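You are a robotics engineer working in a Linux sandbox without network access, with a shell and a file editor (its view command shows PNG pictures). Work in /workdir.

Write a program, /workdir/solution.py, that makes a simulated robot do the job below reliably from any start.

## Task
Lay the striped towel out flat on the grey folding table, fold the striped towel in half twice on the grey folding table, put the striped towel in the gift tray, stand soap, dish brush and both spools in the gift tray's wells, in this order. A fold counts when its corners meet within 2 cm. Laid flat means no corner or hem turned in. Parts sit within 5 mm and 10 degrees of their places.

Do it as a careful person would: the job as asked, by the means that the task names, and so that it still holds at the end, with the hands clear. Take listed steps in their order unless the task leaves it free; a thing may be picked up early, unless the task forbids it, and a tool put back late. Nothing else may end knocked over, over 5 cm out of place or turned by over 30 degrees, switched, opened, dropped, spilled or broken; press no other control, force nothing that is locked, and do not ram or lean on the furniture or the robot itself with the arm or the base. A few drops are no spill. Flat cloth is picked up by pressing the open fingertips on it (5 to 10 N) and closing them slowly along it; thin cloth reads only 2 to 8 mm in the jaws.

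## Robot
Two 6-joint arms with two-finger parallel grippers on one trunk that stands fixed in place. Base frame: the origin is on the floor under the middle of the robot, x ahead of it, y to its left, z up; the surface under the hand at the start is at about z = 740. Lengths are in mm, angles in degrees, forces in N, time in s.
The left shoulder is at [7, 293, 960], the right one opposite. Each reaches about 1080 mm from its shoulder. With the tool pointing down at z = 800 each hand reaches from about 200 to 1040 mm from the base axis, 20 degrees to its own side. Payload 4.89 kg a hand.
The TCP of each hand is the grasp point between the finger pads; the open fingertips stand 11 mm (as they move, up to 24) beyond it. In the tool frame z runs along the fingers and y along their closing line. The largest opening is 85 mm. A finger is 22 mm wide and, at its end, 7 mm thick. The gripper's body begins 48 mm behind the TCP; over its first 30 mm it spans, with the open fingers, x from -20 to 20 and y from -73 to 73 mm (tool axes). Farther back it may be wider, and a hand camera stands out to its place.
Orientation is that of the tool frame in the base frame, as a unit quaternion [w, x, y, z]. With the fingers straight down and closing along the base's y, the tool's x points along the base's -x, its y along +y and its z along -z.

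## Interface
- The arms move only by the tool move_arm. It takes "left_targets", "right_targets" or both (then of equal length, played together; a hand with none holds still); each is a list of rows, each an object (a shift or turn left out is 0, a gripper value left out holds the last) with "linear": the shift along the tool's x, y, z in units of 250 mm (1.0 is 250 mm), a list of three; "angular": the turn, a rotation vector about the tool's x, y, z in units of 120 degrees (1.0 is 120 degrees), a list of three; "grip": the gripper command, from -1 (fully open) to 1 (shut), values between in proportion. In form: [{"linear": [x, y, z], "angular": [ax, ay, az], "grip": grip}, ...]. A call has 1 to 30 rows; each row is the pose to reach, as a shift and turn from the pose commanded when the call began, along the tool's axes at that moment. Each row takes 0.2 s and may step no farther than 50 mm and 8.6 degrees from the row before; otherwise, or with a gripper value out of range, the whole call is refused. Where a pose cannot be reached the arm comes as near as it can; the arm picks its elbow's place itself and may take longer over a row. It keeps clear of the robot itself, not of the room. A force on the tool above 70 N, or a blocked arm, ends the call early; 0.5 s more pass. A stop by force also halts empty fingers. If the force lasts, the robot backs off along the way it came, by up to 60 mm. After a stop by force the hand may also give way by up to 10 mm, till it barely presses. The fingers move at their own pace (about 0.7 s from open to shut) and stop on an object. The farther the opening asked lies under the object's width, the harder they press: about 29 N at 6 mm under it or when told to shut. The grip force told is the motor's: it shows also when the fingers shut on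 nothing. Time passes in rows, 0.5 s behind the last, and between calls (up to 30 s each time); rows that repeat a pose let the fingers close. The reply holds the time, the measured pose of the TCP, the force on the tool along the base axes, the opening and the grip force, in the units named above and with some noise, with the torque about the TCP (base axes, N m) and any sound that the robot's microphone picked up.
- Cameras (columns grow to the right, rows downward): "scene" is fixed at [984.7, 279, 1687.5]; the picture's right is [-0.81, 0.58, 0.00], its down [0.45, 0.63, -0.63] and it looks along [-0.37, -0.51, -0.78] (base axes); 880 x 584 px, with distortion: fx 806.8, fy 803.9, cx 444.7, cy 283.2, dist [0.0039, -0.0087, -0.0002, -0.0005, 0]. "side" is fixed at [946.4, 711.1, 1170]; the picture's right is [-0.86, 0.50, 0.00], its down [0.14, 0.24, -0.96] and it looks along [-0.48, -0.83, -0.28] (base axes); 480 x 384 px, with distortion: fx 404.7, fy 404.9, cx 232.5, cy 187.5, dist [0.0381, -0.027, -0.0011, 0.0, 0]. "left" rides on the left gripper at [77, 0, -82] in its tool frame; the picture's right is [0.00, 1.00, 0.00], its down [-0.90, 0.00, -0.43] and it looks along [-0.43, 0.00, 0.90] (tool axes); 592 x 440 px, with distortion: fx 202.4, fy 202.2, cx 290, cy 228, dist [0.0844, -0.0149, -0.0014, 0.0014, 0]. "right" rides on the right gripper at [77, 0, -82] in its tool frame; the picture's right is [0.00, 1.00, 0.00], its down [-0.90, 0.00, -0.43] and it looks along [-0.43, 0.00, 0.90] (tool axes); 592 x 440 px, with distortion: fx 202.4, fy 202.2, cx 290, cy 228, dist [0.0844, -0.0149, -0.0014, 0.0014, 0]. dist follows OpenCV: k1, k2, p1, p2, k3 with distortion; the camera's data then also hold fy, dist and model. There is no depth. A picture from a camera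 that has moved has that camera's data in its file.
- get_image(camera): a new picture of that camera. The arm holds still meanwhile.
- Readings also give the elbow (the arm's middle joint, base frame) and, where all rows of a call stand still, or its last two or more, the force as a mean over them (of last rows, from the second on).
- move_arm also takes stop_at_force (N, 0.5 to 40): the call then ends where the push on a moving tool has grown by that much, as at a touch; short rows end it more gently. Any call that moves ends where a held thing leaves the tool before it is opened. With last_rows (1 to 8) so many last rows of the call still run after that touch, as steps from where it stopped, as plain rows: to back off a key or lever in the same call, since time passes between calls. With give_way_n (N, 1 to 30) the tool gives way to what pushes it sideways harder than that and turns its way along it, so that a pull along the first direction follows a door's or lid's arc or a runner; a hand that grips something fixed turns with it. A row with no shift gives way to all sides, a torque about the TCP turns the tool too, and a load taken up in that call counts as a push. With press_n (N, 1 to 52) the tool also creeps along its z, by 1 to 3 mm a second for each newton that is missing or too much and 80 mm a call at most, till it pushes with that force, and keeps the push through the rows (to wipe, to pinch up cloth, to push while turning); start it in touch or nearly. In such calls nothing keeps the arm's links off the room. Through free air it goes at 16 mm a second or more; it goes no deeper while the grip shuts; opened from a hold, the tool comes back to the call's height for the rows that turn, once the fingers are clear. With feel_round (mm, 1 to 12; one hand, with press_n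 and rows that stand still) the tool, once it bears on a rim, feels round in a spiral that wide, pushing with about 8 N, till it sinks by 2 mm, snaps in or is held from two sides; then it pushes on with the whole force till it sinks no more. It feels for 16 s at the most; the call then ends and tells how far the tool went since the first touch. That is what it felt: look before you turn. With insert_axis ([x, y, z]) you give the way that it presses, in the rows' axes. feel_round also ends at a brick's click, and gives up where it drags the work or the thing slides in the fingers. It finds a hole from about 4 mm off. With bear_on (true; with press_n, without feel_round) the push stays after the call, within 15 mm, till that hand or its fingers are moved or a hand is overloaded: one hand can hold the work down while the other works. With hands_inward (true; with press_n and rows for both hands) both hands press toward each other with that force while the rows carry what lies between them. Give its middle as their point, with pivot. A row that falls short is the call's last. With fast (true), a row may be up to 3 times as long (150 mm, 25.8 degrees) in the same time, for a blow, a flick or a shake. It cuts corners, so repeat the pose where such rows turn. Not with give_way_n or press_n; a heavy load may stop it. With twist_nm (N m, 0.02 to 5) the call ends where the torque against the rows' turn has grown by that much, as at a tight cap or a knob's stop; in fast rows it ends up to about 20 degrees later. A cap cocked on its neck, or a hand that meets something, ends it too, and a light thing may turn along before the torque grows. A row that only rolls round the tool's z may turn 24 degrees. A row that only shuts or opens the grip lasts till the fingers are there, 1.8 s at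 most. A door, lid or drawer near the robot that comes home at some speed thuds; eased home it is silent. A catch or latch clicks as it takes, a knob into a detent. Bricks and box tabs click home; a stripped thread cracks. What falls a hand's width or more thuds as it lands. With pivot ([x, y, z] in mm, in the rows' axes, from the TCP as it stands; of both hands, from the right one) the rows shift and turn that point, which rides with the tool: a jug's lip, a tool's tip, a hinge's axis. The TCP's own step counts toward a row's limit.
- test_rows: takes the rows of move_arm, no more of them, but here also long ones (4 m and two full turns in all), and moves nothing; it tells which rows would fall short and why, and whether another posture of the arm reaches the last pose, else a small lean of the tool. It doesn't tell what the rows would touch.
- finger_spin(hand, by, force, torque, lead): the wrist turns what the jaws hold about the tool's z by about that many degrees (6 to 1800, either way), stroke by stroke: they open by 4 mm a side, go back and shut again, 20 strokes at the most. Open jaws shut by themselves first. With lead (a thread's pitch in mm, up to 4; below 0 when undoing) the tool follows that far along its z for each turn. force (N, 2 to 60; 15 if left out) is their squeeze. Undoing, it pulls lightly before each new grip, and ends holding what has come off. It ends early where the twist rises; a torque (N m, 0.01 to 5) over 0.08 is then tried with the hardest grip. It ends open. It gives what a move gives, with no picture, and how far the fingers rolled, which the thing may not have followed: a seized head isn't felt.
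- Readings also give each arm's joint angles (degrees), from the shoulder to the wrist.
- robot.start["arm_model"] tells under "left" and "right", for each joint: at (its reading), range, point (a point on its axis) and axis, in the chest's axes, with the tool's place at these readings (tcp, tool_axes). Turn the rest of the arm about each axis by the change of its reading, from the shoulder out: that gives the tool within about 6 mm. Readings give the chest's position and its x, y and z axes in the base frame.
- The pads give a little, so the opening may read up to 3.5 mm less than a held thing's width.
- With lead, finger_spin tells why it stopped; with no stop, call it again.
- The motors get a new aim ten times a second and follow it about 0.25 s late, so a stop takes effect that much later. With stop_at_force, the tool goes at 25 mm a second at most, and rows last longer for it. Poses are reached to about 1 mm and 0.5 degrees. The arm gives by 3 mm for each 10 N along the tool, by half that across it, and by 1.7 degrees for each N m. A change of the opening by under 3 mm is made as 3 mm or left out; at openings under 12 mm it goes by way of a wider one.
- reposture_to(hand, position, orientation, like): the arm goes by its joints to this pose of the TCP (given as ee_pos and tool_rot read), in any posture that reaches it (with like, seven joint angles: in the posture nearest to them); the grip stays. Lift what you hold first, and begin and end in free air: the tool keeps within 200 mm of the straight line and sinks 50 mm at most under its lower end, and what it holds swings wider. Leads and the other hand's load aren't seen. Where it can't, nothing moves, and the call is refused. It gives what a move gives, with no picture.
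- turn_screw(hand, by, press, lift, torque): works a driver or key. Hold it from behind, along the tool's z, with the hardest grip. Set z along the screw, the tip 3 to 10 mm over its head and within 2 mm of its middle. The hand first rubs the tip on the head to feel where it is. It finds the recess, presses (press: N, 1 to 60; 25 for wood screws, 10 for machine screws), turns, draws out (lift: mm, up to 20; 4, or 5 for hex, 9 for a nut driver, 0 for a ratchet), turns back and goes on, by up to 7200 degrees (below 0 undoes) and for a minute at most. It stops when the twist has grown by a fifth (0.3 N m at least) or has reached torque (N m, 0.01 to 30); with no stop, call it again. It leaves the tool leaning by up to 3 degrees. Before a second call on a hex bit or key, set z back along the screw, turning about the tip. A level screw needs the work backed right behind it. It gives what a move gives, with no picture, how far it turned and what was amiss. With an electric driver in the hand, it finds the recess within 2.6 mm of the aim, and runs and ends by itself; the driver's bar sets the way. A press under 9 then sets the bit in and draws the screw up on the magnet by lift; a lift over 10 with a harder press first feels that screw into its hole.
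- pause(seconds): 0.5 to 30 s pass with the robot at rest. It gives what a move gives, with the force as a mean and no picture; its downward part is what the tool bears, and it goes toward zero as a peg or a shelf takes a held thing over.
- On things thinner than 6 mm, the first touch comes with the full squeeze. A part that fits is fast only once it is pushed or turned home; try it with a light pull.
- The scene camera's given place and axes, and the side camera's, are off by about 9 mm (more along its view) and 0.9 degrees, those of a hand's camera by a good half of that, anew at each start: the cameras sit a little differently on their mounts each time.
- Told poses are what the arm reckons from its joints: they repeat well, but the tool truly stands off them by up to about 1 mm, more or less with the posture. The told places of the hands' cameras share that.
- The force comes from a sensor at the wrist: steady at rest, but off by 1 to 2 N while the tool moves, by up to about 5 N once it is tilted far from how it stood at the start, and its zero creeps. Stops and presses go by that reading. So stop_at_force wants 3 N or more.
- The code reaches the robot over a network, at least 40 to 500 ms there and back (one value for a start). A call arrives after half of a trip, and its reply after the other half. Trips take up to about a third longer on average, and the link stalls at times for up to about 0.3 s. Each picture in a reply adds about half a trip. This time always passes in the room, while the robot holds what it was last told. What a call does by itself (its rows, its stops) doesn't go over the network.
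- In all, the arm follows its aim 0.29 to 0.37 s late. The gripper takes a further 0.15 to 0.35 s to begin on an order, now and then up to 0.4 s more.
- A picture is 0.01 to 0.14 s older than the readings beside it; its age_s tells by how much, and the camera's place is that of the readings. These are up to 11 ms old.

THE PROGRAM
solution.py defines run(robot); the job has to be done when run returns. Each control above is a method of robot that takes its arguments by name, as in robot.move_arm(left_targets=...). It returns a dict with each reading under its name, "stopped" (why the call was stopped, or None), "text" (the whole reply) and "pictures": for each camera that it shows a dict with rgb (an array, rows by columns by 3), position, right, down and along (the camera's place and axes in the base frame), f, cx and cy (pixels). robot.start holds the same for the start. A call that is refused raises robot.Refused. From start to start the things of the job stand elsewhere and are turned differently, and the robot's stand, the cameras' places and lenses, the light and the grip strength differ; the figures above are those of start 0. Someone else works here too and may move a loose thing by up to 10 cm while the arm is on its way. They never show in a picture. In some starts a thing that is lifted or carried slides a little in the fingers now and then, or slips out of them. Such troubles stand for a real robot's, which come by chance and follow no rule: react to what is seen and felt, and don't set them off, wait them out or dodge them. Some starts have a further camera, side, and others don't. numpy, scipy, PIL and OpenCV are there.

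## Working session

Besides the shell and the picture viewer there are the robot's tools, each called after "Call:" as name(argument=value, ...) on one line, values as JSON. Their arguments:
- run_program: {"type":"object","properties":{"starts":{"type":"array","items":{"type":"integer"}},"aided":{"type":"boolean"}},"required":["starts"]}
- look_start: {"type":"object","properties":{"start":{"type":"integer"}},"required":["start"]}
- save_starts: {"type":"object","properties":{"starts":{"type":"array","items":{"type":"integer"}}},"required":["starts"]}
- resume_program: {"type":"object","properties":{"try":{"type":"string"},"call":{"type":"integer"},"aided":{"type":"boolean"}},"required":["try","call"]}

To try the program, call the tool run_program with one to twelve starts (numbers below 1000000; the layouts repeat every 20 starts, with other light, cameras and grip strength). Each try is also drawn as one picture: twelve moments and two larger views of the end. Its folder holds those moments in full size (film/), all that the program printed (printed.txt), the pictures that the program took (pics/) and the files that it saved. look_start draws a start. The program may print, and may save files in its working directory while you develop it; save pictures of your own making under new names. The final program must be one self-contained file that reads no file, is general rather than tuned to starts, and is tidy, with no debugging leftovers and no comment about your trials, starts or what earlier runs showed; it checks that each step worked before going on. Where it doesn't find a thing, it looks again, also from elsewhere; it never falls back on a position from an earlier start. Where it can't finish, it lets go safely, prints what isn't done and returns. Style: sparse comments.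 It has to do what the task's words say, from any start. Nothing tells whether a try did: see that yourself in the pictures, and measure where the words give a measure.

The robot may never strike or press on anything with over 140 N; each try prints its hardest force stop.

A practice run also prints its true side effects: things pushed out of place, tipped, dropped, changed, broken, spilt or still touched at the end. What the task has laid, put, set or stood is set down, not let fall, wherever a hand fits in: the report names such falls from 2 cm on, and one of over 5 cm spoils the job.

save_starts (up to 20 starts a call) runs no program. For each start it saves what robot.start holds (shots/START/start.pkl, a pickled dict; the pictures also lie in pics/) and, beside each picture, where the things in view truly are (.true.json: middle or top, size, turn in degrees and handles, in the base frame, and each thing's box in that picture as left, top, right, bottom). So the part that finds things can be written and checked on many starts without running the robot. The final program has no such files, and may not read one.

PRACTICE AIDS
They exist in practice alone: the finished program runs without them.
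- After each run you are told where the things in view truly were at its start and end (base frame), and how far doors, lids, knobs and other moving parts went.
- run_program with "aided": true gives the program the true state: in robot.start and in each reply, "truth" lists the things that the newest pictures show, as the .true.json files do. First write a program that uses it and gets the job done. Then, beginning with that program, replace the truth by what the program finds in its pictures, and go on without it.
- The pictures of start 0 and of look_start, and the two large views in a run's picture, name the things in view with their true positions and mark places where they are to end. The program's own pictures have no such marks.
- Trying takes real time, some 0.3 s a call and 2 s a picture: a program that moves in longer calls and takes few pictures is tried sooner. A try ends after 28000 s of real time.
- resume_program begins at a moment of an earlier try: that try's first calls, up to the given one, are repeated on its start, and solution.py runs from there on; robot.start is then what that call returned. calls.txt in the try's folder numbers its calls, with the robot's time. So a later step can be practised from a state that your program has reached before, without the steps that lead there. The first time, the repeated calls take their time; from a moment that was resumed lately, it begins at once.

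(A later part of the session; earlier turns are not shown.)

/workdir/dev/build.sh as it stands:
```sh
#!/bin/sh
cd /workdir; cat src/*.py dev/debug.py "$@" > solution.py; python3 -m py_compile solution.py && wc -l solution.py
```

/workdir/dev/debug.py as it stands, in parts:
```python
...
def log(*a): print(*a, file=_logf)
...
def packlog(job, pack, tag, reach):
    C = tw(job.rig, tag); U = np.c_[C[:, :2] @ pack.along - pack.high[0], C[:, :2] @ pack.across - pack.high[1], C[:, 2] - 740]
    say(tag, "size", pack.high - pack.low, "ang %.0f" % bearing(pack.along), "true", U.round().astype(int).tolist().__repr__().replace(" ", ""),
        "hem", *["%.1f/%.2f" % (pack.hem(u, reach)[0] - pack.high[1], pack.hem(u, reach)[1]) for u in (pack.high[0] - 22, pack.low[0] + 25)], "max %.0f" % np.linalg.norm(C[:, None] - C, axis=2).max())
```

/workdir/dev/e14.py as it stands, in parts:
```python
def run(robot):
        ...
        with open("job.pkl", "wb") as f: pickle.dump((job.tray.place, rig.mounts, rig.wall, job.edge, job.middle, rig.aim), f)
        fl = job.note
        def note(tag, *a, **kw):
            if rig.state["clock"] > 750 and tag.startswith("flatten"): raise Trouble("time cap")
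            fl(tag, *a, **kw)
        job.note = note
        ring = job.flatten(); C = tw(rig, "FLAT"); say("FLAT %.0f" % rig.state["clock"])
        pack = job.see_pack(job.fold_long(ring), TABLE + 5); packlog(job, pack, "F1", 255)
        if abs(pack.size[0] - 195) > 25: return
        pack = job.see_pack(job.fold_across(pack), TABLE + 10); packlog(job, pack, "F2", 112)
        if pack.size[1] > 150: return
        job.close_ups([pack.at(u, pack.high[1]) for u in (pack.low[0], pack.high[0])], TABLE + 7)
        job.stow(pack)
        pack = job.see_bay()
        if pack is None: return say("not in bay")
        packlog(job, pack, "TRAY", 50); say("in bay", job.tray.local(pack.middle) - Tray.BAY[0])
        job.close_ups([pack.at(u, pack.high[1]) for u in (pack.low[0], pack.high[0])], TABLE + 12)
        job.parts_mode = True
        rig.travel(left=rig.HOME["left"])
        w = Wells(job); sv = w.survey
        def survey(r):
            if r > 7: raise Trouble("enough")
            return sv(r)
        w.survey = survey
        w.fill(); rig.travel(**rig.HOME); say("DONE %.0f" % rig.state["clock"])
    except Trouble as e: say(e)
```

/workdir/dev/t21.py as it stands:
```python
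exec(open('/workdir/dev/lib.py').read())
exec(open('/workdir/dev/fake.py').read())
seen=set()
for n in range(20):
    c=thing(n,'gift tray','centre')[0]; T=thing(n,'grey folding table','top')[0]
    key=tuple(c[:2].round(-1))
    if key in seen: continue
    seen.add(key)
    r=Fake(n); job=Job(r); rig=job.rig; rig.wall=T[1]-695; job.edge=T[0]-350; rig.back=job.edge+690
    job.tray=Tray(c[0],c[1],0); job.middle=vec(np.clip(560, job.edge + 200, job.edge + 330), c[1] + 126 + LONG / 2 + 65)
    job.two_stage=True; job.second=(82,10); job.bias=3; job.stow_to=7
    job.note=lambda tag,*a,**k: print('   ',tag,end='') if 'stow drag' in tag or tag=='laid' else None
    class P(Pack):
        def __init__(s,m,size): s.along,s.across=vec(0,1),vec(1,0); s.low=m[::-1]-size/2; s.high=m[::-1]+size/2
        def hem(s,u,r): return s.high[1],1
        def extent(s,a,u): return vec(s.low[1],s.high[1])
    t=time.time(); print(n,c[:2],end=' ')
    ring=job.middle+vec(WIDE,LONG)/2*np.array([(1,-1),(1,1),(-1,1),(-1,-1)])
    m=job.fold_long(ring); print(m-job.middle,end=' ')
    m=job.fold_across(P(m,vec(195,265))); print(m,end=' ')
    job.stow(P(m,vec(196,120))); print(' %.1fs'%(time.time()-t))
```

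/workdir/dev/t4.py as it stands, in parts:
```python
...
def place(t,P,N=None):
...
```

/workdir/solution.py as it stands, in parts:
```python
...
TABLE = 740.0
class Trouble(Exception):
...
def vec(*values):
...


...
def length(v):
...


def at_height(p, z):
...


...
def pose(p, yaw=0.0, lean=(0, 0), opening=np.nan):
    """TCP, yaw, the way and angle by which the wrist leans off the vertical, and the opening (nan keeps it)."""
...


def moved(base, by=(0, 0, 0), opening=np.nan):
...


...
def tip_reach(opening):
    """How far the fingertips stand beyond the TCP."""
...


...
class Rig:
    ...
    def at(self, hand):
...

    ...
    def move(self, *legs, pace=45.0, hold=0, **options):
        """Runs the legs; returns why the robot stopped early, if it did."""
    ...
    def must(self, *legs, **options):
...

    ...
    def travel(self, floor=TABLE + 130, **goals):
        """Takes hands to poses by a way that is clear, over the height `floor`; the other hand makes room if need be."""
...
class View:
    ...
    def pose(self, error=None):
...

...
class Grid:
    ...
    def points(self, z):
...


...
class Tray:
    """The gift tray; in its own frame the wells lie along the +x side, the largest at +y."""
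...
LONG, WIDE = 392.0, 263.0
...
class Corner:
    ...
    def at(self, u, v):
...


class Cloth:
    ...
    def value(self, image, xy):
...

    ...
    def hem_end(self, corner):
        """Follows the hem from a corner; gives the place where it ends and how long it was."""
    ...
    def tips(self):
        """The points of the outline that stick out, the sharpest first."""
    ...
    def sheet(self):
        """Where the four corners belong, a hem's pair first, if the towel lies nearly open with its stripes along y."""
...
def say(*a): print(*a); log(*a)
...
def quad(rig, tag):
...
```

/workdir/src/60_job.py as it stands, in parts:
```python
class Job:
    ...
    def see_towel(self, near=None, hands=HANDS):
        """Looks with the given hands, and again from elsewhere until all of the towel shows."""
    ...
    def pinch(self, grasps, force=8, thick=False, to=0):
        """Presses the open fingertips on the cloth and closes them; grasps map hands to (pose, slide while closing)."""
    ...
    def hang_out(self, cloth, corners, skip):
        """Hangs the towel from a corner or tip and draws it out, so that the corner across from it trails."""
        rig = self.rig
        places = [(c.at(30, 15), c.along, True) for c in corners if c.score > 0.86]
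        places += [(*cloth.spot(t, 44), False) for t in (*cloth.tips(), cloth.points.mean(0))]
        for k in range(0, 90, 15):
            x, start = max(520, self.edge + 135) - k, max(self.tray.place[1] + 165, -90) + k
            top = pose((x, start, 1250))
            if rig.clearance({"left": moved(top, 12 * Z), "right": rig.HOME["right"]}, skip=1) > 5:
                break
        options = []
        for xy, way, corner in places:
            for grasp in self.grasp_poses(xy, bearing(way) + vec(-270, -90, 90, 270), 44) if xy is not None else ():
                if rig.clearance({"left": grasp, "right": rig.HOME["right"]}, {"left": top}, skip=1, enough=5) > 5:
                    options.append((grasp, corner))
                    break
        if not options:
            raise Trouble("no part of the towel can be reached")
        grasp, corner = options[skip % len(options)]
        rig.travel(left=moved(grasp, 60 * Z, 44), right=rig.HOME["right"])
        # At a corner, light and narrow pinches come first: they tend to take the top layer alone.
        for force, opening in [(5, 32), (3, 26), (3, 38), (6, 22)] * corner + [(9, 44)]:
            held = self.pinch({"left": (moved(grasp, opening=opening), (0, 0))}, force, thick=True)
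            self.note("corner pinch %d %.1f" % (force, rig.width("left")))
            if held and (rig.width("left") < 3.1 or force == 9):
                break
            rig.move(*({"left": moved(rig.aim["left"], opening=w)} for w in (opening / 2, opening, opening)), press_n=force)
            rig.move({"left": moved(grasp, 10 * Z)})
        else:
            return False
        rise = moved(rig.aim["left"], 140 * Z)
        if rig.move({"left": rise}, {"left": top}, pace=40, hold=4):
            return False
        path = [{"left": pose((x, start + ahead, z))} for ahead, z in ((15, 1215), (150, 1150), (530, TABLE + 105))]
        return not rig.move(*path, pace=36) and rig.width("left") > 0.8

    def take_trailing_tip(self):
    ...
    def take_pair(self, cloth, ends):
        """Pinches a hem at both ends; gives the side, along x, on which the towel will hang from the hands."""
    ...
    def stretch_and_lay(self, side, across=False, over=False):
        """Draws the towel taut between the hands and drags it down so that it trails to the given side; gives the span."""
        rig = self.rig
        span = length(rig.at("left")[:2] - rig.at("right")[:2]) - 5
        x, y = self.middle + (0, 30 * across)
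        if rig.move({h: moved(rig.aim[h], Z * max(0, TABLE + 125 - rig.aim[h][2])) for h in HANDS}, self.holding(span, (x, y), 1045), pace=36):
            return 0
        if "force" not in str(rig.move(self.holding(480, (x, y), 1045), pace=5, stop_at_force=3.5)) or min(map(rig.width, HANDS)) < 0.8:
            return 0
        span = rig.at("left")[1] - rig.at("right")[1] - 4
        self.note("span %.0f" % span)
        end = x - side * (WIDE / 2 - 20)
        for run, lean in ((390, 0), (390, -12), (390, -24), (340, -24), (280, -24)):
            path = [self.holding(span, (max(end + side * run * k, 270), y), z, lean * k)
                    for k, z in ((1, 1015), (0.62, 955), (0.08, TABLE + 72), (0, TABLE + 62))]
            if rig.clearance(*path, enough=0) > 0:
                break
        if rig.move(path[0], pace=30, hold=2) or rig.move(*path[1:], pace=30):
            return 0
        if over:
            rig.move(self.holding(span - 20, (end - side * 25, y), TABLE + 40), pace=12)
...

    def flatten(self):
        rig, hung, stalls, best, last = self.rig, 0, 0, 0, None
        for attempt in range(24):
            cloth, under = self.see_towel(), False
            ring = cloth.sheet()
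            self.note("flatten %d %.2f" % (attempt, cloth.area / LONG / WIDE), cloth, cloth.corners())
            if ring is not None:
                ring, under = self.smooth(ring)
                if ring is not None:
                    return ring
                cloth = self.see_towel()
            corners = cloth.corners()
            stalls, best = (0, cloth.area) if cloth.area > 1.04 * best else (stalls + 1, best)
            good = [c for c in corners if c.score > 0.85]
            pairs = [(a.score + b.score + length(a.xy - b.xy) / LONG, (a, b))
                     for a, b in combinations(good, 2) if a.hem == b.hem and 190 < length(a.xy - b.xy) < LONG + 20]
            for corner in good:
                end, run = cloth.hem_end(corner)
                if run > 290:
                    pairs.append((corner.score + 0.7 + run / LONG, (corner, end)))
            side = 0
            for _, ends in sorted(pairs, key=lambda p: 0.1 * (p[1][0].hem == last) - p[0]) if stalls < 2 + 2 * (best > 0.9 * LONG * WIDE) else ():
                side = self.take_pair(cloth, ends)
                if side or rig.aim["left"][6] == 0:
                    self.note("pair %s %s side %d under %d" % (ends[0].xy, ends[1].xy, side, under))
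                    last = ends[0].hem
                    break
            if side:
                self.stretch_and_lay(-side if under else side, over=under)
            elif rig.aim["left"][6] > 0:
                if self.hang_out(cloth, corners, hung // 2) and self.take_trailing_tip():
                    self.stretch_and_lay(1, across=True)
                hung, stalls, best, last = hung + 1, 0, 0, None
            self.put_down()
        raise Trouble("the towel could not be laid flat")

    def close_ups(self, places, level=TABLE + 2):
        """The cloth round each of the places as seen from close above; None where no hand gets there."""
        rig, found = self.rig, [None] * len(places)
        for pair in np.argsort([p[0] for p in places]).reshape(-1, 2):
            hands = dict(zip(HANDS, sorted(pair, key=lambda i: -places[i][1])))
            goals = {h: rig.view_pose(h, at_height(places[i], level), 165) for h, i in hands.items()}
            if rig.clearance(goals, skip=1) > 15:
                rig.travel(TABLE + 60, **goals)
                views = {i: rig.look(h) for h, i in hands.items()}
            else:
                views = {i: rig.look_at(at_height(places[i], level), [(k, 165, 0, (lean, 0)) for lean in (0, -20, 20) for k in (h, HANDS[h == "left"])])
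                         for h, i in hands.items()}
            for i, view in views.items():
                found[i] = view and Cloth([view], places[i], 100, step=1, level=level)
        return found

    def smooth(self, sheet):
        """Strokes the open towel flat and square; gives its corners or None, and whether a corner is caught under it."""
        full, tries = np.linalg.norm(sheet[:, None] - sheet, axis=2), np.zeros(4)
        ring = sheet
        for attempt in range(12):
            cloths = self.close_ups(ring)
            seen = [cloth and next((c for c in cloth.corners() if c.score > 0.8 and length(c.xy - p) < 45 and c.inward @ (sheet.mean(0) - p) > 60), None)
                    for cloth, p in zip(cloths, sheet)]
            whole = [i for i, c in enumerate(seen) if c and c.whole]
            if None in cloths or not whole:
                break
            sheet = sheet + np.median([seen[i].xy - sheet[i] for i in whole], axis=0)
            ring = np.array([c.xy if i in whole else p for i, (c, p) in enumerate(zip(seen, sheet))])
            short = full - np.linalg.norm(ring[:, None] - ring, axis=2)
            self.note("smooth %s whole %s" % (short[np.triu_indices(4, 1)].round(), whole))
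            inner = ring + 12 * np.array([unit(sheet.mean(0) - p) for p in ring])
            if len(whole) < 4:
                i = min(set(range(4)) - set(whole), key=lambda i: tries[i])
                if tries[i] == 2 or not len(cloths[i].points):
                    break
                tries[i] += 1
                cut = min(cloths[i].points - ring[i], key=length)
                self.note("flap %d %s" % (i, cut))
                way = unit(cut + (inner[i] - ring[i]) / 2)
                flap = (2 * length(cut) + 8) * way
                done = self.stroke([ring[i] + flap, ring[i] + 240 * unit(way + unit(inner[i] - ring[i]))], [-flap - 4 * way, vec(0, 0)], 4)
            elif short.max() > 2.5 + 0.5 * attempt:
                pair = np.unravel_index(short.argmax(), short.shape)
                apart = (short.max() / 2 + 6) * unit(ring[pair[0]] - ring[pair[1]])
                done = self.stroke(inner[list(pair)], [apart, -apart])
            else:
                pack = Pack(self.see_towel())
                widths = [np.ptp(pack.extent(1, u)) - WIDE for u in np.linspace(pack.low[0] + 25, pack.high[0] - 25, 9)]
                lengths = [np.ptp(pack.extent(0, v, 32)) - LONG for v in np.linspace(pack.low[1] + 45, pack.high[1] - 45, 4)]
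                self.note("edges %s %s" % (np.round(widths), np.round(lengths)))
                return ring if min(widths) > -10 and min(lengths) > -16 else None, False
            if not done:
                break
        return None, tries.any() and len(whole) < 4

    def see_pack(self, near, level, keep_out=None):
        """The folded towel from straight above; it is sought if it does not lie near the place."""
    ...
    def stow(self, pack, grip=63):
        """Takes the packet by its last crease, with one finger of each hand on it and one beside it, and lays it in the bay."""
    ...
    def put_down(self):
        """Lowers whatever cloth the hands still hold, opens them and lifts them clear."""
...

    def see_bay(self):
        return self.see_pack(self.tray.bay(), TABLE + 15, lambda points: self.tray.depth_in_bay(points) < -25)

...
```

```bash
cd /workdir; python3 - <<'EOF'
import re,glob
for d in sorted(glob.glob('runs/043_*')+glob.glob('runs/031_*')):
    out=[]
    for l in open(d+'/log.txt'):
        m=re.match(r'TOWEL \d+s corner pinch (\d+) ([\d.]+)',l)
        if m: out.append('%s:%s'%m.groups())
        m=re.match(r'TOWEL \d+s span (\d+)',l)
        if m and out and ':' in out[-1]: out.append('s'+m.group(1))
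        m=re.match(r'TOWEL \d+s flatten \d+ ([\d.]+)',l)
        if m and out and out[-1][-1]!='|': out.append('A'+m.group(1)+' |')
    print(d[5:8],d[14:],' '.join(out))
EOF
```

```text
031 0 9:3.6 s346 A0.50 |
031 1 9:3.9 s337 A0.40 | 5:2.3 s383 A0.54 |
031 10 
031 11 9:3.6 s382 A0.57 | 5:0.0 3:0.0 3:0.0 6:0.0 9:3.9 s315 A0.82 |
031 12 5:0.0 3:0.0 3:0.0 6:1.5 s444 A0.54 |
031 3 9:3.1 s321 A0.41 | 9:3.1 s387 A0.39 | 9:6.1 s364 A0.44 | 9:3.1 s362 A0.52 |
031 4 9:4.0 s319 A0.46 | 5:0.0 3:0.0 3:0.0 6:0.0 9:2.8 s398 A0.57 | 9:3.1 s397 A0.57 |
031 6 5:2.3 s395 A0.51 |
031 7 9:1.6 A0.26 | 9:3.2 A0.41 | 9:4.0 s389 A0.49 | 5:0.0 3:0.0 3:0.0 6:0.0 9:2.8 s394 A0.61 | 9:2.4 s412 A0.48 | 9:4.4 s384 A0.46 |
031 8 5:2.4 A0.33 | 9:4.0 s250 A0.61 | 5:1.2 s343 A0.57 | 5:2.8 s363 A0.47 | 9:6.4 s379 A0.49 |
043 42 5:8.0 3:1.6 s349 A0.57 |
043 43 9:3.1 A0.23 | 5:1.9 s444 A0.49 | 9:7.9 s396 A0.53 |
043 44 9:3.1 s342 A0.45 | 5:0.0 3:0.0 3:0.0 6:0.0 9:2.3 s385 A0.52 |
043 45 9:4.3 s351 A0.43 | 5:2.5 s338 A0.58 | 9:4.0 s296 A0.33 | 9:3.6 s316 A0.37 | 9:2.2 s328 A0.67 |
043 47 9:4.5 s357 A0.53 | 5:8.1 3:0.0 3:0.0 6:0.0 9:10.9 s339 A0.51 |
043 49 5:0.0 3:0.0 3:0.0 6:0.0 9:2.4 s402 A0.67 |
043 50 9:7.0 s342 A0.56 |
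043 52 5:4.0 3:3.2 3:4.8 6:6.1 9:6.1 s326 A0.60 | 5:0.0 3:0.0 3:0.0 6:0.0 9:2.5 s411 A0.63 |
043 53 9:9.6 s358 A0.58 |
043 54 5:2.8 s292 A0.40 | 5:2.3 s382 A0.47 | 9:8.1 s401 A0.40 |
043 56 9:2.5 s372 A0.50 | 5:0.0 3:0.0 3:0.0 6:0.0 9:2.8 s299 A0.48 | 5:4.7 3:4.7 3:4.3 6:6.8 9:6.8 s258 A0.67 |
043 58 9:8.4 s378 A0.49 |
```

```bash
cd /workdir; python3 - <<'EOF'
def sub(path, old, new, count=1):
    s = open(path).read()
    assert s.count(old) >= 1, (path, old)
    open(path, 'w').write(s.replace(old, new, count))
J='src/60_job.py'
s=open(J).read()
a,b=s.index("        # At a corner, light and narrow"), s.index("        rise = moved(rig.aim[\"left\"], 140 * Z)")
s=s[:a]+'''        if not self.pinch({"left": (grasp, (0, 0))}, 9, thick=True):
            return False
'''+s[b:]
a,b=s.index("    def flatten(self)"), s.index("    def close_ups(")
s=s[:a]+'''    def flatten(self):
        """Hangs the towel by a hem and lays it down again until it lies flat; gives its corners."""
        rig, hung, stalls, best, last, narrow = self.rig, 0, 0, 0, None, 0
        for attempt in range(40):
            cloth, under = self.see_towel(), False
            ring = cloth.sheet()
            self.note("flatten %d %.2f" % (attempt, cloth.area / LONG / WIDE), cloth, cloth.corners())
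            if ring is not None:
                ring, under = self.smooth(ring, 4 + attempt / 6)
                if ring is not None:
                    return ring
                cloth = self.see_towel()
            corners, under = cloth.corners(), under or narrow > 1
            stalls, best = (0, cloth.area) if cloth.area > 1.04 * best else (stalls + 1, best)
            good = [c for c in corners if c.score > 0.85]
            pairs = [(a.score + b.score + length(a.xy - b.xy) / LONG + 0.2 * (a.whole + b.whole), (a, b))
                     for a, b in combinations(good, 2) if a.hem == b.hem and 190 < length(a.xy - b.xy) < LONG + 20]
            for corner in good:
                end, run = cloth.hem_end(corner)
                if run > 290:
                    pairs.append((corner.score + 0.7 + run / LONG, (corner, end)))
            side = 0
            for _, ends in sorted(pairs, key=lambda p: 0.05 * (p[1][0].hem == last) - p[0]) if stalls < 2 + 4 * (best > 0.85 * LONG * WIDE) else ():
                side = self.take_pair(cloth, ends)
                if side or rig.aim["left"][6] == 0:
                    self.note("pair %s %s side %d under %d" % (ends[0].xy, ends[1].xy, side, under))
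                    last = ends[0].hem
                    break
            if side:
                # Cloth that is tucked under the towel comes free when the towel is turned over.
                span = self.stretch_and_lay(-side if under else side, over=under)
                narrow = narrow + 1 if span < 275 and best > 0.7 * LONG * WIDE and not under else 0
            elif rig.aim["left"][6] > 0:
                if self.hang_out(cloth, corners, hung // 2) and self.take_trailing_tip():
                    self.stretch_and_lay(1, across=True)
                hung, stalls, best, last, narrow = hung + 1, 0, 0, None, 0
            self.put_down()
        raise Trouble("the towel could not be laid flat")

'''+s[b:]
open(J,'w').write(s)
sub(J,'''        places = [(c.at(30, 15), c.along, True) for c in corners if c.score > 0.86]
        places += [(*cloth.spot(t, 44), False) for t in (*cloth.tips(), cloth.points.mean(0))]
''','''        places = [(c.at(32, 15), c.along) for c in corners if c.score > 0.86] + [cloth.spot(t, 44) for t in (*cloth.tips(), cloth.points.mean(0))]
''')
sub(J,"for xy, way, corner in places:","for xy, way in places:")
sub(J,"options.append((grasp, corner))","options.append(grasp)")
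sub(J,"grasp, corner = options[","grasp = options[")
sub(J,'''        self.note("span %.0f" % span)
''','''        self.note("span %.0f" % span)
        y = max(y, self.tray.place[1] + 126 + span / 2 + 95)
''')
sub(J,'''    def smooth(self, sheet):''','''    def smooth(self, sheet, slack):''')
sub(J,'''        full, tries = np.linalg.norm(sheet[:, None] - sheet, axis=2), np.zeros(4)
        ring = sheet
        for attempt in range(12):
''','''        full, ring = np.linalg.norm(sheet[:, None] - sheet, axis=2), sheet
        cuts, shortfalls = np.full(4, np.inf), np.full((4, 4), np.inf)
        for _ in range(10):
''')
sub(J,'''                i = min(set(range(4)) - set(whole), key=lambda i: tries[i])
                if tries[i] == 2 or not len(cloths[i].points):
                    break
                tries[i] += 1
                cut = min(cloths[i].points - ring[i], key=length)
                self.note("flap %d %s" % (i, cut))
''','''                gaps = {i: min(cloths[i].points - ring[i], key=length, default=vec(99, 0)) for i in set(range(4)) - set(whole)}
                i, cut = max(gaps.items(), key=lambda g: length(g[1]))
                self.note("flap %d %s" % (i, cut))
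                if length(cut) > min(36, 0.75 * cuts[i] - 1):
                    return None, cuts[i] < np.inf
                cuts[i] = length(cut)
''')
sub(J,'''            elif short.max() > 2.5 + 0.5 * attempt:
                pair = np.unravel_index(short.argmax(), short.shape)
''','''            elif short.max() > slack:
                pair = np.unravel_index(short.argmax(), short.shape)
                if short.max() > 0.8 * shortfalls[pair]:
                    return None, short.max() > 12
                shortfalls[pair] = short.max()
''')
sub(J,'''        return None, tries.any() and len(whole) < 4
''','''        return None, False
''')
sub(J,'''    def see_bay(self):''','''    def feel(self, hand, places, floor):
        """The heights at which the shut fingertips bear on the cloth at the places."""
        rig, heights = self.rig, []
        spots = [pose(at_height(p, floor + tip_reach(0) + 14), opening=0) for p in places]
        rig.travel(TABLE + 90, **{hand: moved(spots[0], 25 * Z, 0)})
        for spot in spots:
            rig.must({hand: moved(spot, 20 * Z)}, {hand: spot})
            rig.move({hand: spot}, hold=8, press_n=10)
            heights.append(rig.at(hand)[2] - tip_reach(0) - floor)
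            rig.move({hand: moved(spot, 20 * Z)})
        return np.array(heights)

    def see_bay(self):''')
E='dev/e14.py'
sub(E,'''        if abs(pack.size[0] - 195) > 25: return
''','''        if abs(pack.size[0] - 195) > 25: return
        for v in (pack.low[1] + 16, pack.high[1] - 16):
            u = pack.extent(0, v, 18)[1]
            say("feel", job.feel("left", [pack.at(u - k, v) for k in (11, 30, 95)], TABLE).round(2).tolist())
        pack = job.see_pack(pack.middle, TABLE + 5); packlog(job, pack, "F1", 255)
''')
sub(E,'''        job.stow(pack)
''','''        say("feel", job.feel("left", [pack.at(pack.high[0] - a, pack.high[1] - b) for a, b in ((18, 22), (40, 25), (90, 25), (90, 55))], TABLE).round(2).tolist()); quad(rig, "felt")
        job.stow(pack)
''')
sub(E,'''        job.parts_mode = True
''','''        say("feel", job.feel("right", [pack.at(pack.high[0] - a, pack.high[1] - b) for a, b in ((18, 22), (40, 25), (90, 25), (90, 55))], Tray.FLOOR).round(2).tolist()); quad(rig, "felt")
        job.parts_mode = True
''')
sub(E,'750','800')
EOF
cat > dev/lint.py <<'EOF'
import ast, builtins, sys
src=open('/workdir/solution.py').read(); tree=ast.parse(src)
defined=set(dir(builtins))
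for n in ast.walk(tree):
    if isinstance(n,(ast.FunctionDef,ast.ClassDef)): defined.add(n.name)
    elif isinstance(n,ast.Name) and isinstance(n.ctx,ast.Store): defined.add(n.id)
    elif isinstance(n,ast.arg): defined.add(n.arg)
    elif isinstance(n,ast.alias): defined.add((n.asname or n.name).split('.')[0])
    elif isinstance(n,ast.ExceptHandler) and n.name: defined.add(n.name)
import symtable
top={s.get_name() for s in symtable.symtable(src,'s','exec').get_symbols() if s.is_assigned() or s.is_imported() or s.is_namespace()}|set(dir(builtins))
def walk(t):
    for s in t.get_symbols():
        if s.is_global() and s.is_referenced() and s.get_name() not in top: print('UNDEFINED',s.get_name(),'in',t.get_name())
    for c in t.get_children(): walk(c)
walk(symtable.symtable(src,'s','exec'))
attrs={n.attr for n in ast.walk(tree) if isinstance(n,ast.Attribute) and isinstance(n.ctx,ast.Store)}|defined
for n in ast.walk(tree):
    if isinstance(n,ast.Attribute) and isinstance(n.value,ast.Name) and n.value.id in('self','job','rig','pack','cloth','kind','part','tray','Tray') and n.attr not in attrs: print('ATTR?',n.value.id,n.attr,n.lineno)
EOF
echo 'python3 dev/lint.py' >> dev/build.sh; rm -f dev/var/*; sh dev/build.sh dev/e14.py; sed -i 's/job.stow(P(m,vec(196,120)));/job.stow(P(m,vec(196,120))); job.feel("left",[m,m+(170,100)],740); job.feel("right",[job.tray.bay()+(60,80)],745);/' dev/t21.py; python3 dev/t21.py | tail -4
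```

```text
1503 solution.py
fake: unreachable left [704.5 -54.9 870. ] 0.0 [ -0. -40.]
[ 0. 40.]     laid[600.  25.]     stow drag 45 lean 24 2.6s
14 [ 492. -262.]     laid[0. 0.]     laid[600. 125.]     stow drag 45 lean 0 2.5s
16 [ 442. -262.]     laid[0. 0.]     laid[600. 125.]     stow drag 45 lean 0 2.7s
```

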